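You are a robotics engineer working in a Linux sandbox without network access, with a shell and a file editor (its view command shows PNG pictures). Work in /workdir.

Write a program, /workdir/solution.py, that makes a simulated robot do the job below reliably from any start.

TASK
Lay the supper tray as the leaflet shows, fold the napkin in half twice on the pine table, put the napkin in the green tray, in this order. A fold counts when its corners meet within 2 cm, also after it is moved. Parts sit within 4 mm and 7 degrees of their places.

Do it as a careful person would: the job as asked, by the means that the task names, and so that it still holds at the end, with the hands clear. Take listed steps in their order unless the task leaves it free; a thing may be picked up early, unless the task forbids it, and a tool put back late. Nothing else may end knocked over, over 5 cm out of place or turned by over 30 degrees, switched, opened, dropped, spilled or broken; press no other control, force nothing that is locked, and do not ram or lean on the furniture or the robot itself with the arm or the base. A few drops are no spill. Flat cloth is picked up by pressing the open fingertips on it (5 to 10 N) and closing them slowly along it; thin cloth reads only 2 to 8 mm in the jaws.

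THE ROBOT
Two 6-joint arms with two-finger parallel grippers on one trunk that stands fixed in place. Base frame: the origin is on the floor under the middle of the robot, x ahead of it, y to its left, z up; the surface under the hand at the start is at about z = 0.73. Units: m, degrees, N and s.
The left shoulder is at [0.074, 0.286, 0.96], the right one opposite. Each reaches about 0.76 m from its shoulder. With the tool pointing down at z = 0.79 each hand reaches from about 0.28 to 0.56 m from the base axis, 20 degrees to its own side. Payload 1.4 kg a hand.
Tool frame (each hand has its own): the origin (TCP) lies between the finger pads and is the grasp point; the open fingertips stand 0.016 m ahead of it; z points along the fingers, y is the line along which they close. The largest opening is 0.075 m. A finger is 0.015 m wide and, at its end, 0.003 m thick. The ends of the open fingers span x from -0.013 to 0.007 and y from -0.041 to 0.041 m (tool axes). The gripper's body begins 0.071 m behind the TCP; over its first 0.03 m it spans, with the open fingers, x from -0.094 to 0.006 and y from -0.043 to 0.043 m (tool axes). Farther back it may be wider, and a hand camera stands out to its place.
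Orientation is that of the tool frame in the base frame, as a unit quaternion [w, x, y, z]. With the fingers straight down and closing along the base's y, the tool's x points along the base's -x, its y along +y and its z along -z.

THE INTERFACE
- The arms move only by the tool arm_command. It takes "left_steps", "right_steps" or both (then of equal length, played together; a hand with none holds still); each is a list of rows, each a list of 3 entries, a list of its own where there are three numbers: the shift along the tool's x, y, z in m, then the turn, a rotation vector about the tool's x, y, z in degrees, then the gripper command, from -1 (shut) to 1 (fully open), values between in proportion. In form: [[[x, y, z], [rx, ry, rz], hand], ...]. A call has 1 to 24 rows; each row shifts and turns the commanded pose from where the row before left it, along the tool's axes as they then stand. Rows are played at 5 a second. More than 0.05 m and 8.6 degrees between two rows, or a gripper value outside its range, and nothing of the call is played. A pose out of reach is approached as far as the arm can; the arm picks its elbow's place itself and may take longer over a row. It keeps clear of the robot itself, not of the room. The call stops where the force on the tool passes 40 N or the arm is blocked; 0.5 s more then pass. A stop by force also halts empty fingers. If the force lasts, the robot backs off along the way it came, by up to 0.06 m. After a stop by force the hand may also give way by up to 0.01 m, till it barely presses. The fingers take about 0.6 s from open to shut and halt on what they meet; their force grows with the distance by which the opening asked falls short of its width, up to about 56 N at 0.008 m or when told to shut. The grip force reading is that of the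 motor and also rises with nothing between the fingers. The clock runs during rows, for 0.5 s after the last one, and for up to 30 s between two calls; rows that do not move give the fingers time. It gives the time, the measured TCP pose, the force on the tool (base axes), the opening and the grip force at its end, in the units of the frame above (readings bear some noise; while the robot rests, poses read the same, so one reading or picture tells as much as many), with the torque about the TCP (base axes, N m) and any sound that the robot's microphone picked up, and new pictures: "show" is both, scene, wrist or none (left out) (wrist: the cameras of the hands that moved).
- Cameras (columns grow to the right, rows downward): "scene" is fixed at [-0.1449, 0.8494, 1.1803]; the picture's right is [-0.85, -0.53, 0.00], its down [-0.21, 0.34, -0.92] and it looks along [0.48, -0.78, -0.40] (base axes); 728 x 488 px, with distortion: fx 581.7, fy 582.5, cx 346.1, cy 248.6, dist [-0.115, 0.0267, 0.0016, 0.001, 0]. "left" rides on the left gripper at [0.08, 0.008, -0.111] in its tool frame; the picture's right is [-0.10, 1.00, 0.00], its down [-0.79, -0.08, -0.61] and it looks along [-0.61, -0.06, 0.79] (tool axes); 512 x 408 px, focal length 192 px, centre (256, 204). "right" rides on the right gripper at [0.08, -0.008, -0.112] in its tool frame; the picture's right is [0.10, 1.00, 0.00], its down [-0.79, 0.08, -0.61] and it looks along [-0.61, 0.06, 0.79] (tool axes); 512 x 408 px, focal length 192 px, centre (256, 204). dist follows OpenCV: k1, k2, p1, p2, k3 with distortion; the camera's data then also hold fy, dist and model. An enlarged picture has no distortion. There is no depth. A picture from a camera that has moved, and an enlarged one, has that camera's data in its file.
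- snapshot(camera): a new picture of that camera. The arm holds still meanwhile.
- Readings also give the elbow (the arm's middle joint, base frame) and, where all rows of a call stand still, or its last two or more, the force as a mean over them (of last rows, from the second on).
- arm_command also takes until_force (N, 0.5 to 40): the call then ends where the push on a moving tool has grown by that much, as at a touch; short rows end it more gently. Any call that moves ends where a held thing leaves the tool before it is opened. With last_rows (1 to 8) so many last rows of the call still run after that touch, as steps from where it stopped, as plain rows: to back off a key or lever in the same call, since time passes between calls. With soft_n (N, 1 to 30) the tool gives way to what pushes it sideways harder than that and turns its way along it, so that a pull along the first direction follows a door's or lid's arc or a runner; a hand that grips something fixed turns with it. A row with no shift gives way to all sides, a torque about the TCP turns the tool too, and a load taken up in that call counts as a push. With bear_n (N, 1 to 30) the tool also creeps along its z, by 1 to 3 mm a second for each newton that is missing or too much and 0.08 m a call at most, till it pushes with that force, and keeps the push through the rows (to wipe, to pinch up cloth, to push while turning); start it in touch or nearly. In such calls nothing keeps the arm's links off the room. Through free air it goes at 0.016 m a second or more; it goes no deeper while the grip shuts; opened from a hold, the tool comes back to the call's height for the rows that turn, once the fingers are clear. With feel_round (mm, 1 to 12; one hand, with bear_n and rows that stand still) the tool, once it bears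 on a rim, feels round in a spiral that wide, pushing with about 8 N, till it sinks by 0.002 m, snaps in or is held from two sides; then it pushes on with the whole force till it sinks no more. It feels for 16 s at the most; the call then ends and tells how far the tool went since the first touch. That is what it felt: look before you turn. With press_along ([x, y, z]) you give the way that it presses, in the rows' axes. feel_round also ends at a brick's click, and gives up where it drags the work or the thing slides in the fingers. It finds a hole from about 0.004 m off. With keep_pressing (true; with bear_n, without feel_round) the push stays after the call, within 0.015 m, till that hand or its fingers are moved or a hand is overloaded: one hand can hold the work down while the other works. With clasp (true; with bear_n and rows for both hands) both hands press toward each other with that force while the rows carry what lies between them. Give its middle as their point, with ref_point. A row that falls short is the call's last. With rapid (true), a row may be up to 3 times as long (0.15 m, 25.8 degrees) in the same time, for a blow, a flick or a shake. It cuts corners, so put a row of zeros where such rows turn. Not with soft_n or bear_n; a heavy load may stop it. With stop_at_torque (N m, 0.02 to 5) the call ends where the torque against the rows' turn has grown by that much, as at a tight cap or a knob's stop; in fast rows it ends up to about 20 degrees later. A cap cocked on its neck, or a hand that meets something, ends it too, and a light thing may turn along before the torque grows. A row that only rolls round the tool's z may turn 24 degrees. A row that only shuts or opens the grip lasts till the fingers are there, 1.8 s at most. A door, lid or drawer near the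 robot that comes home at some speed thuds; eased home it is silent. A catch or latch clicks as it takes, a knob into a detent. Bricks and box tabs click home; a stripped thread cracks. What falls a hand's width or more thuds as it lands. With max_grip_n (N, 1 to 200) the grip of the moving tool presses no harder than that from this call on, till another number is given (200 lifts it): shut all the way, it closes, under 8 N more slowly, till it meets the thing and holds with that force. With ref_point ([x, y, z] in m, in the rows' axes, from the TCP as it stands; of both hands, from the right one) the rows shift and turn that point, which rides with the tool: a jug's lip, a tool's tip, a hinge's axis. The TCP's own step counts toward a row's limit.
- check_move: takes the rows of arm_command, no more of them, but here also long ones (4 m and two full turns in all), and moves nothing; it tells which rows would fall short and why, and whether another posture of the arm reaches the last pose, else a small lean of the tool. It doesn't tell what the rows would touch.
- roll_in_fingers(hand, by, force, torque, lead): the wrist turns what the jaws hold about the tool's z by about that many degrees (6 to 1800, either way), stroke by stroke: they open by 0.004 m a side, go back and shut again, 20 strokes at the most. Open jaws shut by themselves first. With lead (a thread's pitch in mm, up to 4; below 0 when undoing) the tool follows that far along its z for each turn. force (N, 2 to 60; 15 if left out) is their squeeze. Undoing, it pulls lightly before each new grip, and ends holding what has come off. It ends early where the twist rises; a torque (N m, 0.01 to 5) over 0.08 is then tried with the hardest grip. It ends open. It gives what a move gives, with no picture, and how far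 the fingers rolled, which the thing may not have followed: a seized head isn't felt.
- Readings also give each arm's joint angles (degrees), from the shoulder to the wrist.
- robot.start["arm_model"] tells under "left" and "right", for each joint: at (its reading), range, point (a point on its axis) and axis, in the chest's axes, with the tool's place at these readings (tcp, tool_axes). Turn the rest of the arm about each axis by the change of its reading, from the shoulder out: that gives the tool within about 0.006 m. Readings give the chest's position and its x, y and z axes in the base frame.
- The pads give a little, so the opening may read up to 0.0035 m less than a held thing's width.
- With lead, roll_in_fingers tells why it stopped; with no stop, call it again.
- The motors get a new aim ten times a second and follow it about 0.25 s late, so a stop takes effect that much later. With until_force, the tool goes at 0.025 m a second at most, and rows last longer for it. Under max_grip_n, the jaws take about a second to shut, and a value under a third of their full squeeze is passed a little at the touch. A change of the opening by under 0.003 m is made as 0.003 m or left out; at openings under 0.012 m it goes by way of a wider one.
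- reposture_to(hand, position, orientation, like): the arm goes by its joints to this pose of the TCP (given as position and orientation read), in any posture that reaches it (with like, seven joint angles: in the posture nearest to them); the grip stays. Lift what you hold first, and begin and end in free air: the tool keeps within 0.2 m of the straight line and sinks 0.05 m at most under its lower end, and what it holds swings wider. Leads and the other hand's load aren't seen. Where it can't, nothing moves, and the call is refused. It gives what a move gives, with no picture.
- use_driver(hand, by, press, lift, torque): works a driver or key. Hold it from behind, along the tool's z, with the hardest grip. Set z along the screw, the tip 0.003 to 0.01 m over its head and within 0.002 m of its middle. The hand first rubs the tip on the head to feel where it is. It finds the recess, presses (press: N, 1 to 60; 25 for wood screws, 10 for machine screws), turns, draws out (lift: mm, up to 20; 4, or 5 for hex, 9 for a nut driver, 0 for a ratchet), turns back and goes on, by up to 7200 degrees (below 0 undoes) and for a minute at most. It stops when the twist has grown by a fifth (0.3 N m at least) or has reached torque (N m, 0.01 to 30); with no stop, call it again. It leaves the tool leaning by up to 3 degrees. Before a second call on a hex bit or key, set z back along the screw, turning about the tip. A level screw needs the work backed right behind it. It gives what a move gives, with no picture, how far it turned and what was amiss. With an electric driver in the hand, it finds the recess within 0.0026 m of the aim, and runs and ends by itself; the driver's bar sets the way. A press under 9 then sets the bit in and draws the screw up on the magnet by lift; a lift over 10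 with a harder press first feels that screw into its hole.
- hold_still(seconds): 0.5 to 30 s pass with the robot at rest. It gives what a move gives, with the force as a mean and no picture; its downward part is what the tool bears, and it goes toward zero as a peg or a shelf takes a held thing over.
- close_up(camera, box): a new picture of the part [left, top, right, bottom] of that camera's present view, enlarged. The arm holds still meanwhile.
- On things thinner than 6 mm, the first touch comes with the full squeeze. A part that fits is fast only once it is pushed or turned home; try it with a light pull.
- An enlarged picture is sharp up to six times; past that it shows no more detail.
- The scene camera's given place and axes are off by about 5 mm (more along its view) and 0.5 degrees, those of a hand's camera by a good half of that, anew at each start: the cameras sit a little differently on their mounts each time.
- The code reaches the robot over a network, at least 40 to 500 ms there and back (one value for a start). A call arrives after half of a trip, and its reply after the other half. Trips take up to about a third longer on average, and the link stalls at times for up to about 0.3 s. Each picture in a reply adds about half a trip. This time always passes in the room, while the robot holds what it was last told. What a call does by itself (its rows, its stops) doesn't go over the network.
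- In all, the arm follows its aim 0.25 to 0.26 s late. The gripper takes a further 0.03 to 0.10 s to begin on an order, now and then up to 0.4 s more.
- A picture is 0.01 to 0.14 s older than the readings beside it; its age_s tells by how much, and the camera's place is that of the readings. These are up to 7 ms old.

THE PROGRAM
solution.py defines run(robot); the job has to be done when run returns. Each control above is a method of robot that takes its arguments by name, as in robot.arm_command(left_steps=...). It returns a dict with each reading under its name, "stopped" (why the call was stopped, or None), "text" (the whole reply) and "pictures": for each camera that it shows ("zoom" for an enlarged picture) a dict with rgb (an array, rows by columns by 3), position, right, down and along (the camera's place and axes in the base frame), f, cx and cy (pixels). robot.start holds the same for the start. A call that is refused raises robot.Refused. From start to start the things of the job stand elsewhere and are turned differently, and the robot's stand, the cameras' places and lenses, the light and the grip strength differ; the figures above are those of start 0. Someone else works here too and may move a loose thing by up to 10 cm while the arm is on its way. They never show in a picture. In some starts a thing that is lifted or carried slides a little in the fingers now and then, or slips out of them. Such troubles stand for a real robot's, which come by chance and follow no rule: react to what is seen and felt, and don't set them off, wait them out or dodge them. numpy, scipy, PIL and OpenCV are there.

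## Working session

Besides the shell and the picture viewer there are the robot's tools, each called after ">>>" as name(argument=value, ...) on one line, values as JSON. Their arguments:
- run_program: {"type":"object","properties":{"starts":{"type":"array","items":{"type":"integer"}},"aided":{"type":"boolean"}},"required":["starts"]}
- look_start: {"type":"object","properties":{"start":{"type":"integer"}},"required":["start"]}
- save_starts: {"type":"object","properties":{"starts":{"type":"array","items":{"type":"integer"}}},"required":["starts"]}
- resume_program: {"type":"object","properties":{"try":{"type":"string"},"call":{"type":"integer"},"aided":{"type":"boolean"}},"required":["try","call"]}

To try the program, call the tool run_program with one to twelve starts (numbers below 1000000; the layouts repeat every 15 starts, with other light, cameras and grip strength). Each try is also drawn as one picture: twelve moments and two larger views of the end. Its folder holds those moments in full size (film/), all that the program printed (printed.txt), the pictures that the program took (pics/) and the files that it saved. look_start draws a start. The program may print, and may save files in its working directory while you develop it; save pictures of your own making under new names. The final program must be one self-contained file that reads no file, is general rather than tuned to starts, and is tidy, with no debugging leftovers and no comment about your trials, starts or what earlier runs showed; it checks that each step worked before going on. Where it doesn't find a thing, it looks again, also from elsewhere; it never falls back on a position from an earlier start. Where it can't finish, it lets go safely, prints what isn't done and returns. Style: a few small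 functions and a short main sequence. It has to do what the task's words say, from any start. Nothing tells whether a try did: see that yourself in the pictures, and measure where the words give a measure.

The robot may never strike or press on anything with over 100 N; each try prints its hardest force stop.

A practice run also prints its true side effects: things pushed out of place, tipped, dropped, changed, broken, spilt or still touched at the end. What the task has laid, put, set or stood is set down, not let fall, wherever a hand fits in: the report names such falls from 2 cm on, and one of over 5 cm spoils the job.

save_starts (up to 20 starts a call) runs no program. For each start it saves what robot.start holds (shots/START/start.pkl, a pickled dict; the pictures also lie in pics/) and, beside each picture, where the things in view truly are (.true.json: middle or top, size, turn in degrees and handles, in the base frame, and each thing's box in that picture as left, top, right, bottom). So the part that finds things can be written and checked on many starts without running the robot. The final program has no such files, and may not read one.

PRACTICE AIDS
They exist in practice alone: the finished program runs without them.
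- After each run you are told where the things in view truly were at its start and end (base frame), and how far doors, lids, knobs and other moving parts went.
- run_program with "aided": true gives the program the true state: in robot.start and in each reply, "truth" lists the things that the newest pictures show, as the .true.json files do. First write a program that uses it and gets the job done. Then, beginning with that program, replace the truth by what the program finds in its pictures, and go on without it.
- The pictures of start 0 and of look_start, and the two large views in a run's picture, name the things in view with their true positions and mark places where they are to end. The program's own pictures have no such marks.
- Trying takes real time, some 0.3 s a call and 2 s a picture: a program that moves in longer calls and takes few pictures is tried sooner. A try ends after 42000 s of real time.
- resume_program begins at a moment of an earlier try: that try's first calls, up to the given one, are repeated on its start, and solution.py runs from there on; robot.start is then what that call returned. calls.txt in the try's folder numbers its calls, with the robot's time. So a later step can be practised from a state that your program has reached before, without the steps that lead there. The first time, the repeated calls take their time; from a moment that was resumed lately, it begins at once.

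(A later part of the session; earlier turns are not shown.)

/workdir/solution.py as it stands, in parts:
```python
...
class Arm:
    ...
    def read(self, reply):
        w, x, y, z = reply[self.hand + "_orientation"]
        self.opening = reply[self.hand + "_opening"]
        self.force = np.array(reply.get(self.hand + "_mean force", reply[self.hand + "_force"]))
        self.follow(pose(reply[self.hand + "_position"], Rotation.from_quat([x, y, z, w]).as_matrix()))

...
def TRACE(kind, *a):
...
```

```bash
cd /workdir; cat src/j_folding.py
```

```text
# ---------------------------------------------------------------- folding the napkin

GATHERING = 0.049    # the opening from which the jaws gather the first fold
INSET = 0.016        # how far from the napkin's sides they do so


def extent(values):
    if len(values) < 10:
        raise Failed("the napkin's edge is not in sight")
    return np.quantile(values, (0.002, 0.998))


def ends_of(view, frame, height=0.0):
    """Where the napkin begins and ends along this frame's y axis."""
    x, y = cloth_points(from_above(view, TABLE + height), frame).T
    TRACE("NOTE ends", np.round(extent(y[np.abs(x) < 0.02]) * 1e3))  # DEV
    return extent(y[np.abs(x) < 0.02])


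def end_of_strip(view, frame, side):
    """How far the middle of the strip's left (1) or right (-1) end lies from this frame's origin."""
    x, y = cloth_points(from_above(view), frame).T
    edge = extent(y[np.abs(x) < 0.02])[int(side > 0)]
    near, far = extent(x[np.abs(y - edge + side * 0.025) < 0.01])
    middle = (2 * (min(near, far - 0.148) + NAPKIN / 4) + far - NAPKIN / 4) / 3    # the far hem is seen at a slant
    TRACE("NOTE end", round(middle * 1e3), round(edge * 1e3))  # DEV
    return np.array([np.clip(middle, -0.02, 0.02), edge, 0])


def side_of(view, frame):
    """Of the napkin's side at this frame's origin: where it begins and ends along x, and where it lies along y."""
    masks = from_above(view)
    masks["cloth"] = ndimage.binary_dilation(masks["cloth"], iterations=7, mask=masks["pale"])    # seen flat, it pales
    x, y = cloth_points(masks, frame).T
    outward = y * view.arm.side
    near, far = extent(x[(outward < -0.02) & (outward > -0.06)])
    TRACE("side", view.arm.hand, round(near * 1e3), round(far * 1e3))  # DEV
    return near, far, view.arm.side * extent(outward[np.abs(x) < 0.03])[1]


def from_side(arm, frame, spot):
    """The tool's pose at this spot when it faces the napkin's side as squarely as the arm's reach allows."""
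    for yaw in (90, 83, 76):
        with contextlib.suppress(Failed):
            choices = [frame[:3, :3] @ pointing(-arm.side * yaw, tilt) for tilt in range(5, 41, 5)]
            return tips_at(spot, reaching(arm, [spot, spot + HOVER * UP], choices, GATHERING))
    raise Failed("the napkin is out of reach")


def aim_at_middle(arms, frame, biases):
    """The hands' poses on the middles of the napkin's two sides, and how much of each side's length is in rucks."""
    sides = {arm: frame @ pose((0, arm.side * NAPKIN / 2, 0)) for arm in arms}
    targets = {arm: from_side(arm, frame, apply(sides[arm], (0, -arm.side * INSET, CLOTH))) for arm in arms}
    rucks = {}
    for (arm, view), bias in zip(hover(targets, GATHERING).items(), biases):
        near, far, edge = side_of(view, sides[arm])
        if abs(edge) > 0.025 or abs(near + far) > 0.06:
            spread_napkin(arms, rucked=True)
            raise Failed("the napkin's side is not where it was seen")
        spot = apply(sides[arm], ((near + far) / 2 + bias, edge - arm.side * INSET, CLOTH))
        targets[arm] = from_side(arm, frame, spot)
        rucks[arm] = NAPKIN - (far - near)
    return targets, rucks


def pinch_ridge(frame, targets):
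    """Pinch up a ridge across the napkin; how much farther ahead than it should each side then begins and ends."""
    press(targets, 9)
    for arm in targets:
        feel_height(arm, CLOTH)
    rub(targets, 0.018)
    TRACE("napkin", "gathered")  # DEV
    ease_off(targets, 0.005, 0.011)
    reply = shut(list(targets), 0.009, show="wrist")
    TRACE("napkin", "pinched")  # DEV
    sides = [side_of(look(arm, reply), pose(tip(arm) + arm.side * INSET * frame[:3, 1], frame[:3, :3]))[:2]
             for arm in targets]
    return np.subtract(sides, (0.015 - NAPKIN / 2, NAPKIN / 2 - 0.021)).T


def take_by_middle(arms):
    """Spread the napkin and pinch up its middle line, one hand at each side; its frame and the hands' poses."""
    biases = np.zeros(2)
    for leeway in np.linspace(0, 0.005, 9):    # each try leaves a crease
        frame = spread_napkin(arms, rucked=leeway > 0)
        targets, rucks = aim_at_middle(arms, frame, biases)
        rucked = {arm: targets[arm] for arm in arms if not -0.018 < rucks[arm] < 0.01 + 4 * leeway}
        if not rucked:
            short, skews = pinch_ridge(frame, targets)
            # Where much of a side's near half seems to be missing, the green tray hides it.
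            even = max([np.ptp([*skews, 0]), *short[short < 0.045]]) < 0.0095 + leeway
            if even and all(0.0004 < arm.opening < 0.004 for arm in arms):
                return frame, targets
            biases = np.clip(biases + 0.004 * np.sign(skews) * (np.abs(skews) > 0.008), -0.005, 0.005)
        print("Trying the first fold again:", "the napkin is rucked" if rucked else "its middle line was missed")
        smooth(rucked or targets)
    raise Failed("the fingers do not get hold of the napkin's middle line")


def rub(targets, opening):
    """Slowly close or open the fingers while they press at these poses."""
    stroke({arm: [(target, width, arm.load) for width in np.linspace(arm.asked, opening, 7)[1:]]
            for arm, target in targets.items()})


def smooth(targets):
    """Draw a ridge flat by opening the fingers while they press on either side of it."""
    grip(list(targets), 0.032)
    press(targets, 9)
    rub(targets, WIDE)
    TRACE("napkin", "smoothed")  # DEV
    ease_off(targets, 0.01, 0.03, HOVER)


def place_for_strip(arm):
    """Where the napkin is to lie after its first fold: beyond the tray, its left end in easy reach of this arm."""
    def strain(middles, yaw):
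        wrist = middles + (apply(flat_pose(0, 0, 0, yaw), (-0.085, 0.14, 0)) - arm.chain.points[0])[:2]
        too_far = np.maximum(np.linalg.norm(wrist, axis=1) - 0.455, 0)
        return (0.0004 * yaw) ** 2 + 0.015 * (middles[:, 1] - wish[1, 3]) ** 2 + 0.013 * too_far ** 2

    gaps = {"green tray": 0.05, "tray": 0.022, "stand": 0.025, "leaflet": 0.005}
    wish = flat_pose(arm.estimate.get("tray")[0] + 0.22, -0.125)
    return free_place(arm.estimate, (0.1, NAPKIN / 2), gaps, wish, strain)[0]


def fold_across(arms):
    """The first fold: lift the napkin by its middle line and lay it down with both halves trailing."""
    estimate, place = arms[0].estimate, place_for_strip(arms[1])
    TRACE("NOTE strip", np.round(place[:2, 3] - [estimate.get("tray")[0], 0], 3), round(yaw_of(place[:3, 0])))  # DEV
    frame, targets = take_by_middle(arms)
    axes = {arm: frame[:3, :3].T @ targets[arm][:3, :3] for arm in arms}
    half = np.linalg.norm(tip(arms[0]) - tip(arms[1])) / 2 + 0.001
    hem = apply(place, np.linspace((0.1, -half, 0.005), (0.1, half, 0.005), 9))
    run = np.clip(min(box_gaps(estimate, hem + 0.05 * UP, ["leaflet"]).min() - 0.045,
                      0.66 - np.linalg.norm((hem[0] - arms[1].chain.points[0])[:2])), 0, 0.04)
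    TRACE("NOTE strip", "run", round(run * 1e3))  # DEV

    def station(arm, base, x, height, lean):
        point = apply(base, (x, arm.side * half, height))
        leans = sorted(range(0, 61, 5), key=lambda other: abs(other - lean))
        return tips_at(point, reaching(arm, [point], [base[:3, :3] @ leaned(axes[arm], AHEAD, a) for a in leans], 0))

    move({arm: [shifted(arm.tool(), 0.04 * UP), station(arm, frame, 0, 0.175, 10),
                station(arm, place, 0.1 + run, 0.17, 40)] for arm in arms}, step=0.02)
    check_held(arms)
    # On this arc the cloth stays taut, so its hems trail and can't buckle under.
    way = [(0.095 + run, 0.15, 40), (0.0, 0.128, 40), (-0.052, 0.085, 35), (-0.078, 0.035, 25), (-0.09, 0.012, 25)]
    move({arm: [station(arm, place, *stop) for stop in way] for arm in arms}, step=0.02)
    check_held(arms)
    move({arm: [shifted(arm.tool(), (-0.002, 0, 0.004))] for arm in arms}, opening=0.016)
    move({arm: [shifted(arm.tool(), by) for by in ((-0.006, 0, 0.025), (0, 0, 0.075))] for arm in arms}, step=0.015)
    expect_napkin(arms, place[:3, 3])


def layer_left(arm, end):
    """Whether cloth still lies flat beyond the outer finger, which then has taken the top layer alone."""
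    beyond = np.abs((GRID - tip(arm)[:2]) @ end[:2, :2] - (0.015, 0.021)) < (0.01, 0.007)
    return from_above(glance(arm))["cloth"][beyond.all(axis=2)].mean() > 0.5


def scoop_end(arm, end):
    """Gather both layers at this frame's origin: one finger holds them down, the other sweeps in from the table.

    It tells the hand's axes, and the frame of the strip's end as it was last seen.
    """
    wide, narrow, force, depth = 0.052, 0.022, 6, 0.044
    axes = reaching(arm, [apply(end, (0, -0.02, height)) for height in (0, HOVER)],
                    [end[:3, :3] @ pointing(0, tilt) for tilt in range(20, 36, 2)], wide)

    def sweep(opening):
        rolled = leaned(axes, -end[:3, 1], np.degrees(step / opening))
        return finger_at(apply(end, (0, -depth, 2 * CLOTH)), rolled, -end[:3, 1], opening)

    # A thin hold means that the cloth slid away under the inner finger, so that finger is then set lower.
    for step, thinnest in ((0.002, 0.00205), (0.001, 0.0018), (0.0014, 0.0014)):
        end = end @ pose(end_of_strip(hover({arm: sweep(wide)}, wide)[arm], end, 1))
        press({arm: sweep(wide)}, force)
        feel_height(arm, CLOTH)
        TRACE("tips", arm)  # DEV
        stroke({arm: [(sweep(opening), opening, force) for opening in np.linspace(wide, narrow, 8)[1:]]})
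        ease_off({arm: advanced(arm.tool(), 0.3 * difference(arm.tool(), sweep(narrow)))}, 0.004, 0.008)
        TRACE("tips", arm)  # DEV
        shut([arm], 0.007, -0.011 * end[:3, 1] - 0.004 * UP)
        for _ in range(3):
            if arm.opening > 0.004:    # the hem stands across the jaws; it turns when they move off it
                grip([arm], 0.018, 2)
                steer({arm: shifted(arm.tool(), 0.006 * end[:3, 0])})
                shut([arm], 0.007, -0.005 * end[:3, 1] - 0.002 * UP)
                thinnest = min(thinnest, 0.0018)
                TRACE("NOTE unjam", round(arm.opening * 1e3, 1))  # DEV
        TRACE("tips", arm)  # DEV
        TRACE("picture0", arm)  # DEV
        TRACE("napkin", "scooped")  # DEV
        if thinnest < arm.opening < 0.004 and not layer_left(arm, end):
            return axes, end
        grip([arm], narrow, 2)
        move({arm: [shifted(arm.tool(), HOVER * UP)]}, step=0.012)
    raise Failed("the fingers do not hold the two layers neatly")


def find_folded(arms, shares, within):
    """The frame of the napkin, which should be folded to these shares of its depth and width."""
    corners, model = find_napkin(arms)[0], SQUARE * (*shares, 0) * NAPKIN / 2
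    frame = frame_of(corners, model)
    if np.linalg.norm(corners - apply(frame, model), axis=1).max() > within:
        raise Failed("the napkin's corners do not meet")
    return frame


def crease(arm, edge, spots, yaw, opening):
    """Press the fold at this frame's origin flat, with the fingertips at these spots."""
    def target(x, y):
        point = apply(edge, (x, y, 3 * CLOTH))
        choices = [edge[:3, :3] @ pointing(yaw, tilt) for tilt in (10, 15, 20, 25, 30, 35, 5)]
        return {arm: tips_at(point, reaching(arm, [point, point + HOVER * UP], choices, opening))}

    edge = edge @ pose(ends_of(hover(target(0, -0.02), opening)[arm], edge, 0.008)[1] * LEFT)
    for spot in spots:
        move({arm: [shifted(target(*spot)[arm], 0.04 * UP)]})
        press(target(*spot), 8)
        ease_off(target(*spot), 0.01, 0.025, 0.04)


def stripe_gaps(view, end):
    """Where along this frame's x axis the stripe next to the napkin's open end is covered or bent."""
    x, y = ((GRID[from_above(view, TABLE + 4 * CLOTH)["white"]] - end[:2, 3]) @ end[:2, :2]).T
    bins, lines = np.linspace(-0.06, 0.06, 16), []
    for skew in np.arange(-0.25, 0.26, 0.05):
        cells = np.histogram2d(x, y - skew * x, (bins, np.linspace(0.018, 0.066, 13)))[0]
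        lines += list((cells[:, 1:] + cells[:, :-1]).T > 0)
    return bins[1:][~max(lines, key=np.sum)] - 0.004


def lay_wings(arm, end):
    """Where a corner of the top layer stays turned back, hook a finger under it and tip it over; the end's frame."""
    arc = np.array([(0.03, 0.105, 0.06), (0.03, 0.105, 0.011), (0.04, 0.062, 0.01), (0.045, 0.055, 0.022),
                    (0.047, 0.04, 0.029), (0.05, 0.02, 0.022), (0.05, 0.005, 0.012), (0.05, -0.02, 0.011),
                    (0.05, -0.02, 0.06)])
    choices = [leaned(pointing(0, tilt), -LEFT, lean) for lean in (20, 10, 0) for tilt in (20, 15, 25, 30, 10, 35, 5)]
    side = 0
    for _ in range(4):
        above = apply(end, (0, 0.04, 0.04))
        axes = reaching(arm, [above + HOVER * UP], [end[:3, :3] @ pointing(0, tilt) for tilt in (20, 25, 30)], 0.016)
        view = look(arm, move({arm: [tips_at(above + HOVER * UP, axes)]}, opening=0.016, show="wrist"))
        end = end @ pose(ends_of(view, end)[0] * LEFT)
        gaps = stripe_gaps(view, end)
        TRACE("NOTE gaps", np.round(gaps * 1e3))  # DEV
        TRACE("napkin", "wings")  # DEV
        if not len(gaps):
            break
        side = -side if side and np.ptp(gaps) > 0.06 else np.copysign(1, gaps.mean())
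        points = apply(end, arc * (side, 1, 1))
        axes = reaching(arm, points, [end[:3, :3] @ choice for choice in choices], 0)
        skim(arm, [tips_at(point, axes) for point in points], 0.0)
    return end


def press_corner(arm, end):
    """Stroke the outermost corner out and press it down, as it may have been bent."""
    points = apply(end, [(0.035, 0.055, 0.05), (0.035, 0.055, 0.011), (0.063, 0.022, 0.01)])
    axes = reaching(arm, points, [end[:3, :3] @ pointing(0, tilt) for tilt in (20, 15, 25, 30, 10, 35, 5)], 0.028)
    skim(arm, [tips_at(point, axes) for point in points], 0.028)
    target = tips_at(points[-1] - 0.007 * UP, axes)
    stroke({arm: [(target, arm.asked, force) for force in (0, 3, 6, 8, 8)]})
    ease_off({arm: target}, 0.01, 0.025, HOVER)


def fold_along(arms):
    """The second fold: roll the strip's left end over to its right end, low above the cloth, and stroke it out."""
    left, right = arms
    strip = find_folded(arms, (0.48, 1), 0.02)
    TRACE("napkin", "FOLD1")  # DEV
    move({left: [lookout(0.3, 0.2, 1.02, -10, 15)]})
    # Left round, the first fold is a stiff tube that would wind up instead of bending over.
    first_fold = strip @ flat_pose(-0.24 * NAPKIN, 0.08, 0, 90)
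    crease(right, first_fold, [(x, -0.012) for x in (-0.05, -0.03, 0.03, 0.05)], -90, 0.04)
    TRACE("scene", apply(strip, (0, 0.08, 0)), 0.12)  # DEV
    TRACE("napkin", "pressed")  # DEV
    axes, taken = scoop_end(right, strip @ pose(NAPKIN / 2 * LEFT))
    TRACE("scene", tip(right), 0.12)  # DEV
    beyond, end = (tip(right) - taken[:3, 3]) @ strip[:3, 0], strip @ pose(-NAPKIN / 2 * LEFT)
    last = reaching(right, [apply(end, (0, y, 0.01)) for y in (-0.02, 0.04)],
                    [end[:3, :3] @ pointing(0, tilt) for tilt in (20, 25, 30, 15)], 0.016)

    def station(y, height):
        point, share = apply(end, (beyond + 0.001, y, height)), np.interp(y, (0.12, 0.25), (1, 0))
        return tips_at(point, reaching(right, [point], [turn(share * turn_of(last @ axes.T)) @ axes], 0))

    way = [(0.279, 0.034), (0.244, 0.052), (0.14, 0.052), (0.08, 0.045)]
    for stops in (way, way[-1:], way[-1:]):
        reply = move({right: [station(*stop) for stop in stops]}, step=0.012, show="wrist")
        check_held([right])
        slid = end_of_strip(look(right, reply), end, -1)
        end = end @ pose(slid)
        if slid[1] > -0.012:
            break
    # The farther the other end has slid toward the hand, the more cloth hangs beyond the jaws.
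    surplus = np.clip(NAPKIN - 0.011 - (taken - end)[:3, 3] @ strip[:3, 1], 0, 0.015)
    TRACE("NOTE surplus", round(surplus * 1e3, 1))  # DEV
    move({right: [station(0.048 + surplus, 0.045), station(0.036 + surplus, 0.018)]}, step=0.012)
    TRACE("napkin", "down")  # DEV
    move({right: [station(0.034 + surplus, 0.013)]}, step=0.006, opening=0.016)
    move({right: [station(-0.0225, 0.011), station(-0.0225, 0.06)]}, step=0.012)
    end = lay_wings(right, end)
    press_corner(right, end)
    expect_napkin(arms, apply(end, (0, NAPKIN / 4, 0)))
    TRACE("scene", apply(end, (0, 0.08, 0)), 0.14)  # DEV


def take_by_fold(arm, edge):
    """Slide one finger under the fold at this frame's origin and shut the other on it; the hand's tilt."""
    wide, lift, outward = 0.04, 0.027, edge[:3, 1]
    axes = reaching(arm, [apply(edge, (0, y, z)) for y, z in ((-0.03, 0.02), (0, 0.02), (0, 0.02 + HOVER))],
                    [edge[:3, :3] @ leaned(pointing(0, tilt), -LEFT, lean)
                     for lean in (58, 52, 45) for tilt in np.arange(5, 41, 2.5)], wide)

    def below(y, height=0.002, opening=wide, flatter=0):
        return finger_at(apply(edge, (0, y, height)), leaned(axes, -outward, flatter), outward, opening)

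    more = next((more for more in (8, 4) if ease_of(arm, below(-0.008, lift, 0, more), 0) > 0.7), 0)
    TRACE("NOTE more", more)  # DEV
    # A thin hold has only the outer layer. A fold that has no overhang gets one when its foot is pushed in.
    for depth, thinnest in ((0.019, 0.00185), (0.029, 0.0016), (0.036, 0.001)):
        fold = ends_of(hover({arm: below(0.012)}, wide)[arm], edge, 0.008)[1]
        if abs(fold) > 0.03:
            raise Failed("the fold is not where it was seen")
        press({arm: below(fold + 0.01)}, 2.5)
        felt = (arm.tool() - below(0))[2, 3]
        stroke({arm: [(below(fold + y, felt + 0.002), wide, 0.3) for y in np.linspace(0.01, -depth - 0.003, 6)]})
        TRACE("drift", "under", {arm: below(fold - depth, felt + 0.002)})  # DEV
        TRACE("tips", arm)  # DEV
        # The better the jaws are in line with the cloth, the less they roll its outer layer round the fold.
        rows = [(0.008, wide, more / 2)] + [(lift - 0.3 * width, width, more) for width in np.linspace(wide, 0, 7)]
        stroke({arm: [(below(fold - depth, felt + height, width, flatter), width, 0)
                      for height, width, flatter in rows]})
        TRACE("tips", arm)  # DEV
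        TRACE("HELD", round(arm.opening * 1e3, 1))  # DEV
        TRACE("napkin", "held")  # DEV
        if arm.opening > thinnest:
            return np.degrees(np.arcsin(edge[:3, 0] @ axes[:, 2]))
        grip([arm], wide, 2)
        move({arm: [below(fold + 0.015, felt + lift)]}, step=0.015)
    raise Failed("the fingers do not get hold of the fold")


def draw_into_tray(arm, tilt):
    """Draw the napkin over the green tray's rim, its open end trailing, and lay it down inside."""
    green = arm.estimate.where("green tray")

    def station(y, height, lean):
        for ahead, back, raised in itertools.product((0, 0.01, 0.025), range(0, 41, 8), (0, 12, 24)):
            axes = green[:3, :3] @ leaned(pointing(0, tilt - back), -LEFT, lean - raised)
            target = tips_at(apply(green, (ahead, y, height)), axes)
            if ease_of(arm, target, 0.016) > 0.6 and allowed(arm, [shifted(target, -0.005 * AHEAD)], arm.asked):
                TRACE("station", ahead, back, raised)  # DEV
                return target
        raise Failed("the green tray is out of reach")

    move({arm: [shifted(arm.tool(), (0, 0.02, 0.03))]}, step=0.012)
    for stop in [(-0.17, 0.075, 42), (-0.07, 0.065, 42), (0, 0.055, 42), (0.066, 0.04, 30), (0.07, 0.025, 25)]:
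        move({arm: [station(*stop)]}, step=0.016)
        check_held([arm])
    TRACE("scene", tip(arm) - (0, 0.06, 0.02), 0.17)  # DEV
    TRACE("napkin", "carried")  # DEV
    grip([arm], 0.016, 2)
    for stop in [(0.1, 0.07, 25), (0.08, 0.13, 12)]:
        move({arm: [station(*stop)]}, step=0.02)


def put_away(arms):
    """Crease the napkin's last fold, take it there and put it in the green tray."""
    left, right = arms
    edge = find_folded(arms, (0.48, 0.51), 0.027) @ pose(NAPKIN / 4 * LEFT)
    TRACE("napkin", "FOLD2")  # DEV
    crease(right, edge, [(x, -0.02) for x in (0.04, -0.04, 0)], 0, 0.014)    # so that it can't roll when it is gripped
    TRACE("napkin", "creased")  # DEV
    if np.linalg.norm((edge[:3, 3] - left.chain.points[0])[:2]) > 0.655:    # too far for the left hand
        spot = apply(edge, (0, -0.025, 2 * CLOTH))
        pull({right: [(spot, spot + 0.06 * edge[:3, 1])]})
        edge = edge @ pose(0.06 * LEFT)
        TRACE("napkin", "drawn")  # DEV
    move({right: [shifted(right.tool(), (-0.035, 0, 0.065)), lookout(0.33, -0.33, 0.95, 20, 5)]})
    TRACE("scene", edge[:3, 3], 0.12)  # DEV
    draw_into_tray(left, take_by_fold(left, edge))
    inside = np.abs(cloth_points(overview(arms), left.estimate.where("green tray"))).max(axis=1) < GREEN_HALF + 0.01
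    TRACE("NOTE inside", round(inside.mean(), 3), len(inside))  # DEV
    TRACE("scene", left.estimate.get("green tray")[:3], 0.14)  # DEV
    TRACE("napkin", "TRAY")  # DEV
    if inside.mean() < 0.95:
        raise Failed("the napkin is not inside the green tray")
```

```bash
cd /workdir; python3 dev/build.py final; wc -l solution.py; awk 'length>120' solution.py | wc -l; grep -c "TRACE\|DEV" solution.py; cp solution.py dev/final_134.py; python3 -c "import ast;ast.parse(open('solution.py').read())"; python3 -m pyflakes solution.py 2>&1 | head
```

```text
1934 lines
1934 solution.py
0
0
python3.13: No module named pyflakes
```

>>> run_program(starts=[731,732,733,734,735,736,737,738,739,740,741,742])

```text
start 731: the program ran to its end; ended at 449 s after 335 calls; force stops 0; side effects: none; picture: runs/134_start731/film.png
truly, at the start (base frame, m): rice bowl middle [0.57, -0.18, 0.757], turned -69.0 degrees; relish dish middle [0.514, -0.416, 0.743], turned 4.0 degrees; tea cup middle [0.516, -0.33, 0.759], turned -162.0 degrees; long chopstick middle [0.223, 0.01, 0.747], turned 101.0 degrees; long chopstick middle [0.26, 0.017, 0.747], turned 101.0 degrees; napkin middle [0.452, 0.048, 0.73], its own corners [[0.608, -0.129, 0.731], [0.627, 0.193, 0.731], [0.305, 0.218, 0.731], [0.286, -0.104, 0.731]], 100% lying open; pine table top [0.548, -0.01, 0.73], turned 90.0 degrees; basket top [0.296, 0.334, 0.735], turned -92.0 degrees; chopstick stand middle [0.242, 0.013, 0.736], turned -79.0 degrees; supper tray middle [0.283, -0.285, 0.742], turned -90.0 degrees; green tray middle [0.296, 0.334, 0.745], turned -92.0 degrees
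truly, at the end (base frame, m): rice bowl middle [0.305, -0.206, 0.762], turned -67.0 degrees; relish dish middle [0.313, -0.302, 0.748], turned -57.0 degrees; tea cup middle [0.313, -0.377, 0.764], turned -161.0 degrees; long chopstick middle [0.223, -0.285, 0.753], turned 90.0 degrees; long chopstick middle [0.231, -0.285, 0.753], turned 90.0 degrees; napkin middle [0.291, 0.334, 0.738], its own corners [[0.366, 0.251, 0.736], [0.374, 0.258, 0.737], [0.369, 0.266, 0.739], [0.363, 0.262, 0.736]], 27% lying open; pine table top [0.548, -0.01, 0.73], turned 90.0 degrees; basket top [0.296, 0.334, 0.735], turned -92.0 degrees; chopstick stand middle [0.242, 0.013, 0.736], turned -79.0 degrees; green tray middle [0.296, 0.334, 0.745], turned -92.0 degrees; supper tray middle [0.283, -0.285, 0.742], turned -90.0 degrees
Trying the tea cup again: a move was stopped: stopped in row 3 (right hand): the arm was blocked (forearm on something outside); the commanded pose is now the measured one

start 732: the program ran to its end; ended at 451 s after 296 calls; force stops 0; side effects: none; picture: runs/134_start732/film.png
truly, at the start (base frame, m): rice bowl middle [0.494, -0.279, 0.757], turned 98.0 degrees; relish dish middle [0.625, -0.339, 0.743], turned -23.0 degrees; tea cup middle [0.429, -0.463, 0.759], turned -127.0 degrees; long chopstick middle [0.204, -0.093, 0.747], turned 101.0 degrees; long chopstick middle [0.241, -0.086, 0.747], turned 101.0 degrees; napkin middle [0.46, -0.044, 0.733], its own corners [[0.608, -0.227, 0.731], [0.638, 0.094, 0.731], [0.33, 0.125, 0.761], [0.288, -0.188, 0.731]], 100% lying open; pine table top [0.548, -0.11, 0.73], turned 90.0 degrees; basket top [0.413, 0.203, 0.735], turned -70.0 degrees; chopstick stand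 middle [0.222, -0.09, 0.736], turned -79.0 degrees; supper tray middle [0.283, -0.385, 0.742], turned -90.0 degrees; green tray middle [0.413, 0.203, 0.745], turned -70.0 degrees
truly, at the end (base frame, m): rice bowl middle [0.306, -0.307, 0.762], turned 98.0 degrees; relish dish middle [0.314, -0.404, 0.748], turned -83.0 degrees; tea cup middle [0.313, -0.478, 0.764], turned -127.0 degrees; long chopstick middle [0.222, -0.386, 0.753], turned 90.0 degrees; long chopstick middle [0.231, -0.385, 0.753], turned 90.0 degrees; napkin middle [0.408, 0.204, 0.738], its own corners [[0.511, 0.156, 0.736], [0.51, 0.158, 0.737], [0.503, 0.168, 0.739], [0.504, 0.165, 0.736]], 28% lying open; pine table top [0.548, -0.11, 0.73], turned 90.0 degrees; basket top [0.413, 0.203, 0.735], turned -70.0 degrees; chopstick stand middle [0.222, -0.09, 0.736], turned -79.0 degrees; supper tray middle [0.283, -0.385, 0.742], turned -90.0 degrees; green tray middle [0.413, 0.203, 0.745], turned -70.0 degrees

start 733: the program ran to its end; ended at 463 s after 340 calls; force stops 0; side effects: none; picture: runs/134_start733/film.png
truly, at the start (base frame, m): rice bowl middle [0.527, -0.175, 0.757], turned 95.0 degrees; relish dish middle [0.569, -0.304, 0.743], turned 71.0 degrees; tea cup middle [0.519, -0.417, 0.759], turned -30.0 degrees; long chopstick middle [0.225, 0.083, 0.747], turned 114.0 degrees; long chopstick middle [0.26, 0.098, 0.747], turned 114.0 degrees; napkin middle [0.453, 0.034, 0.731], its own corners [[0.646, -0.102, 0.731], [0.589, 0.216, 0.731], [0.271, 0.164, 0.731], [0.328, -0.147, 0.741]], 100% lying open; pine table top [0.548, -0.01, 0.73], turned 90.0 degrees; basket top [0.353, 0.321, 0.735], turned -91.0 degrees; chopstick stand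 middle [0.242, 0.091, 0.736], turned -66.0 degrees; supper tray middle [0.283, -0.285, 0.742], turned -90.0 degrees; green tray middle [0.353, 0.321, 0.745], turned -91.0 degrees
truly, at the end (base frame, m): rice bowl middle [0.306, -0.206, 0.762], turned 97.0 degrees; relish dish middle [0.312, -0.304, 0.748], turned 86.0 degrees; tea cup middle [0.313, -0.378, 0.764], turned -29.0 degrees; long chopstick middle [0.223, -0.285, 0.753], turned 90.0 degrees; long chopstick middle [0.232, -0.285, 0.753], turned 90.0 degrees; napkin middle [0.354, 0.325, 0.738], its own corners [[0.433, 0.243, 0.736], [0.432, 0.248, 0.737], [0.43, 0.258, 0.739], [0.431, 0.254, 0.736]], 27% lying open; pine table top [0.548, -0.01, 0.73], turned 90.0 degrees; basket top [0.353, 0.321, 0.735], turned -91.0 degrees; chopstick stand middle [0.242, 0.091, 0.736], turned -66.0 degrees; supper tray middle [0.283, -0.285, 0.742], turned -90.0 degrees; green tray middle [0.353, 0.321, 0.745], turned -91.0 degrees

start 734: the program ran to its end; ended at 464 s after 295 calls; force stops 0; side effects: none; picture: runs/134_start734/film.png
truly, at the start (base frame, m): rice bowl middle [0.632, -0.486, 0.757], turned 58.0 degrees; relish dish middle [0.623, -0.267, 0.743], turned 57.0 degrees; tea cup middle [0.487, -0.494, 0.759], turned -146.0 degrees; long chopstick middle [0.266, -0.039, 0.747], turned 115.0 degrees; long chopstick middle [0.301, -0.023, 0.747], turned 115.0 degrees; napkin middle [0.518, -0.054, 0.731], its own corners [[0.684, -0.222, 0.731], [0.684, 0.1, 0.731], [0.365, 0.099, 0.753], [0.362, -0.216, 0.731]], 100% lying open; pine table top [0.598, -0.11, 0.73], turned 90.0 degrees; basket top [0.373, 0.207, 0.735], turned -82.0 degrees; chopstick stand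 middle [0.284, -0.031, 0.736], turned -65.0 degrees; supper tray middle [0.333, -0.385, 0.742], turned -90.0 degrees; green tray middle [0.373, 0.207, 0.745], turned -82.0 degrees
truly, at the end (base frame, m): rice bowl middle [0.356, -0.307, 0.762], turned 57.0 degrees; relish dish middle [0.362, -0.402, 0.748], turned -18.0 degrees; tea cup middle [0.363, -0.478, 0.764], turned -131.0 degrees; long chopstick middle [0.273, -0.386, 0.753], turned 89.0 degrees; long chopstick middle [0.281, -0.387, 0.753], turned 89.0 degrees; napkin middle [0.373, 0.228, 0.739], its own corners [[0.459, 0.154, 0.737], [0.459, 0.159, 0.737], [0.46, 0.172, 0.738], [0.456, 0.164, 0.736]], 27% lying open; pine table top [0.598, -0.11, 0.73], turned 90.0 degrees; basket top [0.373, 0.207, 0.735], turned -82.0 degrees; chopstick stand middle [0.284, -0.031, 0.736], turned -65.0 degrees; supper tray middle [0.333, -0.385, 0.742], turned -90.0 degrees; green tray middle [0.373, 0.207, 0.745], turned -82.0 degrees

start 735: the program ran to its end; ended at 373 s after 280 calls; force stops 0; side effects: none; picture: runs/134_start735/film.png
truly, at the start (base frame, m): rice bowl middle [0.555, -0.229, 0.757], turned 175.0 degrees; relish dish middle [0.62, -0.396, 0.743], turned 120.0 degrees; tea cup middle [0.498, -0.352, 0.759], turned 41.0 degrees; long chopstick middle [0.271, 0.068, 0.747], turned 75.0 degrees; long chopstick middle [0.308, 0.058, 0.747], turned 75.0 degrees; napkin middle [0.53, 0.02, 0.73], its own corners [[0.693, -0.151, 0.731], [0.698, 0.172, 0.731], [0.376, 0.184, 0.731], [0.37, -0.138, 0.731]], 100% lying open; pine table top [0.598, -0.01, 0.73], turned 90.0 degrees; basket top [0.486, 0.309, 0.735], turned -77.0 degrees; supper tray middle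 [0.333, -0.285, 0.742], turned -90.0 degrees; chopstick stand middle [0.29, 0.063, 0.736], turned -105.0 degrees; green tray middle [0.486, 0.309, 0.745], turned -77.0 degrees
truly, at the end (base frame, m): rice bowl middle [0.356, -0.208, 0.762], turned 177.0 degrees; relish dish middle [0.364, -0.303, 0.748], turned -165.0 degrees; tea cup middle [0.362, -0.378, 0.764], turned 40.0 degrees; long chopstick middle [0.282, -0.286, 0.753], turned 90.0 degrees; long chopstick middle [0.273, -0.286, 0.752], turned 90.0 degrees; napkin middle [0.473, 0.316, 0.738], its own corners [[0.566, 0.25, 0.736], [0.567, 0.254, 0.737], [0.563, 0.264, 0.739], [0.559, 0.261, 0.736]], 28% lying open; pine table top [0.598, -0.01, 0.73], turned 90.0 degrees; basket top [0.486, 0.309, 0.735], turned -77.0 degrees; chopstick stand middle [0.29, 0.063, 0.736], turned -105.0 degrees; supper tray middle [0.333, -0.285, 0.742], turned -90.0 degrees; green tray middle [0.486, 0.309, 0.745], turned -77.0 degrees

start 736: the program ran to its end; ended at 401 s after 285 calls; force stops 0; side effects: none; picture: runs/134_start736/film.png
truly, at the start (base frame, m): rice bowl middle [0.477, -0.196, 0.757], turned 130.0 degrees; relish dish middle [0.606, -0.365, 0.743], turned -120.0 degrees; tea cup middle [0.466, -0.363, 0.759], turned 29.0 degrees; long chopstick middle [0.221, 0.05, 0.747], turned 74.0 degrees; long chopstick middle [0.257, 0.04, 0.747], turned 74.0 degrees; napkin middle [0.42, 0.042, 0.734], its own corners [[0.575, -0.134, 0.731], [0.593, 0.187, 0.731], [0.283, 0.211, 0.759], [0.253, -0.107, 0.731]], 100% lying open; pine table top [0.548, -0.01, 0.73], turned 90.0 degrees; basket top [0.294, 0.297, 0.735], turned -102.0 degrees; supper tray middle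 [0.283, -0.285, 0.742], turned -90.0 degrees; chopstick stand middle [0.239, 0.045, 0.736], turned -106.0 degrees; green tray middle [0.294, 0.297, 0.745], turned -102.0 degrees
truly, at the end (base frame, m): rice bowl middle [0.306, -0.207, 0.762], turned 131.0 degrees; relish dish middle [0.313, -0.303, 0.748], turned -165.0 degrees; tea cup middle [0.315, -0.378, 0.764], turned 28.0 degrees; long chopstick middle [0.222, -0.286, 0.753], turned 90.0 degrees; long chopstick middle [0.233, -0.286, 0.753], turned 90.0 degrees; napkin middle [0.295, 0.298, 0.738], its own corners [[0.354, 0.203, 0.736], [0.356, 0.206, 0.737], [0.358, 0.216, 0.739], [0.356, 0.212, 0.736]], 27% lying open; pine table top [0.548, -0.01, 0.73], turned 90.0 degrees; basket top [0.294, 0.297, 0.735], turned -102.0 degrees; chopstick stand middle [0.239, 0.045, 0.736], turned -106.0 degrees; green tray middle [0.294, 0.297, 0.745], turned -102.0 degrees; supper tray middle [0.283, -0.285, 0.742], turned -90.0 degrees

start 737: the program ran to its end; ended at 608 s after 325 calls; force stops 0; side effects: none; picture: runs/134_start737/film.png
truly, at the start (base frame, m): rice bowl middle [0.527, -0.211, 0.757], turned 98.0 degrees; relish dish middle [0.48, -0.416, 0.743], turned 88.0 degrees; tea cup middle [0.563, -0.382, 0.759], turned 96.0 degrees; long chopstick middle [0.27, -0.046, 0.747], turned 100.0 degrees; long chopstick middle [0.308, -0.04, 0.747], turned 100.0 degrees; napkin middle [0.457, 0.002, 0.736], its own corners [[0.628, -0.159, 0.731], [0.611, 0.164, 0.732], [0.297, 0.149, 0.75], [0.314, -0.163, 0.755]], 98% lying open; pine table top [0.598, -0.06, 0.73], turned 90.0 degrees; basket top [0.368, 0.228, 0.735], turned -87.0 degrees; chopstick stand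 middle [0.289, -0.043, 0.736], turned -80.0 degrees; supper tray middle [0.333, -0.335, 0.742], turned -90.0 degrees; green tray middle [0.368, 0.228, 0.745], turned -87.0 degrees
truly, at the end (base frame, m): rice bowl middle [0.356, -0.258, 0.762], turned 99.0 degrees; relish dish middle [0.361, -0.353, 0.748], turned 88.0 degrees; tea cup middle [0.363, -0.43, 0.764], turned 97.0 degrees; long chopstick middle [0.271, -0.336, 0.753], turned 90.0 degrees; long chopstick middle [0.282, -0.334, 0.753], turned 90.0 degrees; napkin middle [0.359, 0.254, 0.738], its own corners [[0.447, 0.183, 0.736], [0.448, 0.186, 0.737], [0.443, 0.195, 0.739], [0.441, 0.191, 0.736]], 27% lying open; pine table top [0.598, -0.06, 0.73], turned 90.0 degrees; basket top [0.366, 0.251, 0.735], turned -87.0 degrees; green tray middle [0.366, 0.251, 0.745], turned -87.0 degrees; chopstick stand middle [0.289, -0.043, 0.736], turned -80.0 degrees; supper tray middle [0.333, -0.335, 0.742], turned -90.0 degrees
Trying the first fold again: its middle line was missed
Trying the first fold again: the napkin is rucked

start 738: the program ran to its end; ended at 443 s after 285 calls; force stops 0; side effects: none; picture: runs/134_start738/film.png
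truly, at the start (base frame, m): rice bowl middle [0.502, -0.192, 0.757], turned 67.0 degrees; relish dish middle [0.44, -0.312, 0.743], turned 60.0 degrees; tea cup middle [0.56, -0.415, 0.759], turned -74.0 degrees; long chopstick middle [0.233, 0.084, 0.747], turned 101.0 degrees; long chopstick middle [0.271, 0.092, 0.747], turned 101.0 degrees; napkin middle [0.417, 0.042, 0.732], its own corners [[0.544, -0.157, 0.731], [0.61, 0.159, 0.731], [0.3, 0.223, 0.751], [0.233, -0.076, 0.731]], 100% lying open; pine table top [0.548, -0.01, 0.73], turned 90.0 degrees; basket top [0.363, 0.327, 0.735], turned -92.0 degrees; chopstick stand middle [0.252, 0.088, 0.736], turned -79.0 degrees; supper tray middle [0.283, -0.285, 0.742], turned -90.0 degrees; green tray middle [0.363, 0.327, 0.745], turned -92.0 degrees
truly, at the end (base frame, m): rice bowl middle [0.306, -0.206, 0.762], turned 67.0 degrees; relish dish middle [0.311, -0.303, 0.748], turned 60.0 degrees; tea cup middle [0.312, -0.379, 0.764], turned -73.0 degrees; long chopstick middle [0.222, -0.285, 0.753], turned 90.0 degrees; long chopstick middle [0.231, -0.284, 0.753], turned 90.0 degrees; napkin middle [0.358, 0.331, 0.739], its own corners [[0.439, 0.253, 0.736], [0.441, 0.257, 0.737], [0.437, 0.266, 0.739], [0.436, 0.264, 0.736]], 27% lying open; pine table top [0.548, -0.01, 0.73], turned 90.0 degrees; basket top [0.363, 0.327, 0.735], turned -92.0 degrees; chopstick stand middle [0.252, 0.088, 0.736], turned -79.0 degrees; supper tray middle [0.283, -0.285, 0.742], turned -90.0 degrees; green tray middle [0.363, 0.327, 0.745], turned -92.0 degrees

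start 739: the program ran to its end; ended at 533 s after 354 calls; force stops 0; side effects: none; picture: runs/134_start739/film.png
truly, at the start (base frame, m): rice bowl middle [0.593, -0.245, 0.757], turned -170.0 degrees; relish dish middle [0.555, -0.375, 0.743], turned 107.0 degrees; tea cup middle [0.656, -0.368, 0.759], turned 129.0 degrees; long chopstick middle [0.318, -0.061, 0.747], turned 112.0 degrees; long chopstick middle [0.354, -0.047, 0.747], turned 112.0 degrees; napkin middle [0.572, -0.002, 0.731], its own corners [[0.726, -0.18, 0.731], [0.748, 0.142, 0.731], [0.426, 0.169, 0.735], [0.405, -0.153, 0.731]], 100% lying open; pine table top [0.648, -0.06, 0.73], turned 90.0 degrees; basket top [0.424, 0.273, 0.735], turned -80.0 degrees; supper tray middle [0.383, -0.335, 0.742], turned -90.0 degrees; chopstick stand middle [0.336, -0.054, 0.736], turned -68.0 degrees; green tray middle [0.424, 0.273, 0.745], turned -80.0 degrees
truly, at the end (base frame, m): rice bowl middle [0.404, -0.256, 0.762], turned -168.0 degrees; relish dish middle [0.412, -0.353, 0.748], turned 107.0 degrees; tea cup middle [0.412, -0.429, 0.764], turned 129.0 degrees; long chopstick middle [0.322, -0.335, 0.753], turned 90.0 degrees; long chopstick middle [0.331, -0.335, 0.753], turned 90.0 degrees; napkin middle [0.417, 0.271, 0.739], its own corners [[0.505, 0.199, 0.736], [0.506, 0.204, 0.738], [0.501, 0.224, 0.751], [0.497, 0.207, 0.736]], 27% lying open; pine table top [0.648, -0.06, 0.73], turned 90.0 degrees; basket top [0.425, 0.275, 0.735], turned -79.0 degrees; chopstick stand middle [0.336, -0.054, 0.736], turned -68.0 degrees; supper tray middle [0.383, -0.335, 0.742], turned -90.0 degrees; green tray middle [0.425, 0.275, 0.745], turned -79.0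 degrees

start 740: the program ran to its end; ended at 414 s after 291 calls; force stops 0; side effects: none; picture: runs/134_start740/film.png
truly, at the start (base frame, m): rice bowl middle [0.551, -0.182, 0.757], turned -3.0 degrees; relish dish middle [0.693, -0.255, 0.743], turned -23.0 degrees; tea cup middle [0.689, -0.398, 0.759], turned 164.0 degrees; long chopstick middle [0.317, 0.026, 0.747], turned 75.0 degrees; long chopstick middle [0.354, 0.016, 0.747], turned 75.0 degrees; napkin middle [0.565, 0.021, 0.73], its own corners [[0.734, -0.143, 0.731], [0.727, 0.179, 0.731], [0.404, 0.177, 0.731], [0.412, -0.144, 0.731]], 100% lying open; pine table top [0.648, -0.01, 0.73], turned 90.0 degrees; basket top [0.406, 0.296, 0.735], turned -75.0 degrees; chopstick stand middle [0.335, 0.021, 0.736], turned -105.0 degrees; supper tray middle [0.383, -0.285, 0.742], turned -90.0 degrees; green tray middle [0.406, 0.296, 0.745], turned -75.0 degrees
truly, at the end (base frame, m): rice bowl middle [0.404, -0.207, 0.762], turned -1.0 degrees; relish dish middle [0.414, -0.302, 0.748], turned 36.0 degrees; tea cup middle [0.412, -0.378, 0.764], turned 149.0 degrees; long chopstick middle [0.332, -0.284, 0.753], turned 90.0 degrees; long chopstick middle [0.321, -0.285, 0.753], turned 90.0 degrees; napkin middle [0.4, 0.308, 0.738], its own corners [[0.495, 0.246, 0.737], [0.493, 0.25, 0.738], [0.491, 0.26, 0.739], [0.49, 0.252, 0.736]], 27% lying open; pine table top [0.648, -0.01, 0.73], turned 90.0 degrees; basket top [0.406, 0.296, 0.735], turned -75.0 degrees; chopstick stand middle [0.335, 0.021, 0.736], turned -105.0 degrees; green tray middle [0.406, 0.296, 0.745], turned -75.0 degrees; supper tray middle [0.383, -0.285, 0.742], turned -90.0 degrees

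start 741: the program ran to its end; ended at 409 s after 319 calls; force stops 0; side effects: none; picture: runs/134_start741/film.png
truly, at the start (base frame, m): rice bowl middle [0.517, -0.218, 0.757], turned -164.0 degrees; relish dish middle [0.717, -0.376, 0.743], turned 162.0 degrees; tea cup middle [0.495, -0.363, 0.759], turned 15.0 degrees; long chopstick middle [0.286, -0.032, 0.747], turned 96.0 degrees; long chopstick middle [0.324, -0.028, 0.747], turned 96.0 degrees; napkin middle [0.481, -0.026, 0.74], its own corners [[0.608, -0.142, 0.731], [0.602, 0.091, 0.731], [0.378, 0.108, 0.731], [0.386, -0.133, 0.731]], 55% lying open; pine table top [0.598, -0.06, 0.73], turned 90.0 degrees; basket top [0.439, 0.25, 0.735], turned -102.0 degrees; supper tray middle [0.333, -0.335, 0.742], turned -90.0 degrees; chopstick stand middle [0.305, -0.03, 0.736], turned -84.0 degrees; green tray middle [0.439, 0.25, 0.745], turned -102.0 degrees
truly, at the end (base frame, m): rice bowl middle [0.356, -0.256, 0.762], turned -161.0 degrees; relish dish middle [0.364, -0.351, 0.748], turned -154.0 degrees; tea cup middle [0.361, -0.429, 0.764], turned 30.0 degrees; long chopstick middle [0.272, -0.334, 0.753], turned 90.0 degrees; long chopstick middle [0.282, -0.335, 0.753], turned 90.0 degrees; napkin middle [0.441, 0.275, 0.74], its own corners [[0.505, 0.185, 0.737], [0.505, 0.186, 0.738], [0.504, 0.195, 0.739], [0.503, 0.194, 0.736]], 26% lying open; pine table top [0.598, -0.06, 0.73], turned 90.0 degrees; basket top [0.439, 0.25, 0.735], turned -102.0 degrees; chopstick stand middle [0.305, -0.03, 0.736], turned -84.0 degrees; supper tray middle [0.333, -0.335, 0.742], turned -90.0 degrees; green tray middle [0.439, 0.25, 0.745], turned -102.0 degrees
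Trying the tea cup again: the tea cup is no longer there
Trying again: the napkin is not inside the green tray
Trying again: the napkin is out of reach
Trying again: the napkin is out of reach
Not done: putting the napkin in the green tray (the napkin is out of reach)

start 742: the program ran to its end; ended at 543 s after 294 calls; force stops 0; side effects: none; picture: runs/134_start742/film.png
truly, at the start (base frame, m): rice bowl middle [0.62, -0.2, 0.757], turned -170.0 degrees; relish dish middle [0.544, -0.357, 0.743], turned 109.0 degrees; tea cup middle [0.695, -0.385, 0.759], turned 22.0 degrees; long chopstick middle [0.29, 0.008, 0.747], turned 87.0 degrees; long chopstick middle [0.328, 0.005, 0.747], turned 87.0 degrees; napkin middle [0.507, 0.036, 0.731], its own corners [[0.673, -0.132, 0.731], [0.672, 0.191, 0.731], [0.351, 0.195, 0.735], [0.35, -0.124, 0.731]], 100% lying open; pine table top [0.648, -0.01, 0.73], turned 90.0 degrees; basket top [0.482, 0.301, 0.735], turned -89.0 degrees; supper tray middle [0.383, -0.285, 0.742], turned -90.0 degrees; chopstick stand middle [0.309, 0.006, 0.736], turned -93.0 degrees; green tray middle [0.482, 0.301, 0.745], turned -89.0 degrees
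truly, at the end (base frame, m): rice bowl middle [0.406, -0.208, 0.762], turned -168.0 degrees; relish dish middle [0.414, -0.302, 0.748], turned 109.0 degrees; tea cup middle [0.412, -0.378, 0.764], turned 7.0 degrees; long chopstick middle [0.321, -0.286, 0.753], turned 90.0 degrees; long chopstick middle [0.331, -0.286, 0.753], turned 90.0 degrees; napkin middle [0.477, 0.305, 0.738], its own corners [[0.554, 0.223, 0.737], [0.558, 0.23, 0.737], [0.558, 0.239, 0.74], [0.549, 0.23, 0.736]], 28% lying open; pine table top [0.648, -0.01, 0.73], turned 90.0 degrees; basket top [0.482, 0.301, 0.735], turned -89.0 degrees; supper tray middle [0.383, -0.285, 0.742], turned -90.0 degrees; chopstick stand middle [0.309, 0.006, 0.736], turned -93.0 degrees; green tray middle [0.482, 0.301, 0.745], turned -89.0 degrees
```

```bash
cd /workdir; ls runs/134_start741 runs/134_start741/film; cat runs/134_start741/printed.txt; tail -30 runs/134_start741/calls.txt | cut -c1-200; cat src/k_main.py
```

```text
runs/134_start741:
calls.txt
film
film.png
pics
printed.txt
solution.py

runs/134_start741/film:
00_0s.png
01_30s.png
02_47s.png
03_70s.png
04_93s.png
05_119s.png
06_141s.png
07_179s.png
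08_224s.png
09_281s.png
10_330s.png
11_409s.png
Trying the tea cup again: the tea cup is no longer there
Trying again: the napkin is not inside the green tray
Trying again: the napkin is out of reach
Trying again: the napkin is out of reach
Not done: putting the napkin in the green tray (the napkin is out of reach)
290 368.9 s arm_command
291 370.7 s arm_command
292 372.9 s arm_command
293 374.3 s arm_command
294 375.5 s arm_command
295 377.4 s arm_command
296 378.5 s arm_command
297 380.4 s arm_command
298 382.2 s arm_command
299 384.5 s arm_command
300 385.7 s arm_command
301 385.8 s check_move
302 389.9 s arm_command
303 390.0 s check_move
304 391.9 s arm_command
305 392.1 s check_move
306 393.6 s arm_command
307 393.8 s check_move
308 395.4 s arm_command
309 395.4 s check_move
310 396.4 s arm_command
311 397.8 s arm_command
312 397.9 s check_move
313 399.1 s arm_command
314 399.2 s check_move
315 400.6 s arm_command
316 403.5 s arm_command
317 405.3 s arm_command
318 407.3 s arm_command
319 409.2 s arm_command
# ---------------------------------------------------------------- the job

def leave_cloth(arms):
    """Open the fingers and raise the hands that are near the table."""
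    rows = {}
    for arm in arms:
        if tip(arm)[2] < CLEAR:
            arm.load, eased = 0.0, advanced(arm.aim, difference(arm.aim, arm.reading) / 2)
            rows[arm] = [(eased, arm.asked)] + [(shifted(arm.reading, height * UP), max(arm.asked, 0.02))
                                                for height in (0.003, 0.006, 0.02, 0.04, 0.06)]
    if rows:
        play(rows)


def attempt(step, arms):
    """Do a step with the napkin, and try again if it fails."""
    for tries_left in reversed(range(4)):
        try:
            return step(arms)
        except Failed as trouble:
            leave_cloth(arms)
            if not tries_left:
                raise
            print(f"Trying again: {trouble}")


def lay_tray(arms):
    left, right = arms
    move({left: [lookout(0.33, 0.4, 0.93, 0)]})
    search(right, list(VESSELS))
    for name in VESSELS:
        lay(right, name, seen=True)
    travel(right, shifted(right.tool(), HOVER * UP), WIDE)
    expect_napkin(arms, sum(left.estimate.get(name)[:3] for name in TRAYS) / 2 + 0.12 * AHEAD)
    attempt(make_room, arms)
    attempt(spread_napkin, arms)    # it may cover a chopstick
    move({left: [shifted(left.tool(), 0.05 * LEFT), lookout(0.33, 0.4, 0.93, 0)]})
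    for name in STICKS:
        lay(right, name)
    for tries in range(6):
        square_sticks(right, seen=tries > 0)
        wrong = misplaced(right, min(0.0034 + 0.0002 * tries, 0.004))
        TRACE("final", right)  # DEV
        if not wrong:
            return
        for name in wrong:
            if tries % 3 == 2 or not in_place(right.estimate, name, 0.0034, across=0.5):
                # Close up, a chopstick is seen at a slant, so part of its offset along its length would come again.
                along = offset_of(right.estimate, name)[1, 3]
                lay(right, name, True, np.clip(-0.6 * along, -0.0025, 0.0025) * (name in STICKS and abs(along) < 0.008))
    raise Failed(f"the {wrong[0]} is not in its place")


def run(robot):
    estimate = Estimate()
    arms = [Arm(robot, hand, estimate) for hand in HANDS]
    TRACE("arms", arms)  # DEV
    undone = ["laying the tray", "the first fold", "the second fold", "putting the napkin in the green tray"]
    try:
        survey(arms)
        lay_tray(arms)
        for step in (fold_across, fold_along, put_away):
            undone.pop(0)
            attempt(step, arms)
    except (Failed, robot.Refused) as trouble:
        print(f"Not done: {', '.join(undone)} ({trouble})")
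        TRACE("why")  # DEV
        for arm in arms:
            with contextlib.suppress(robot.Refused):
                let_go(arm)
```

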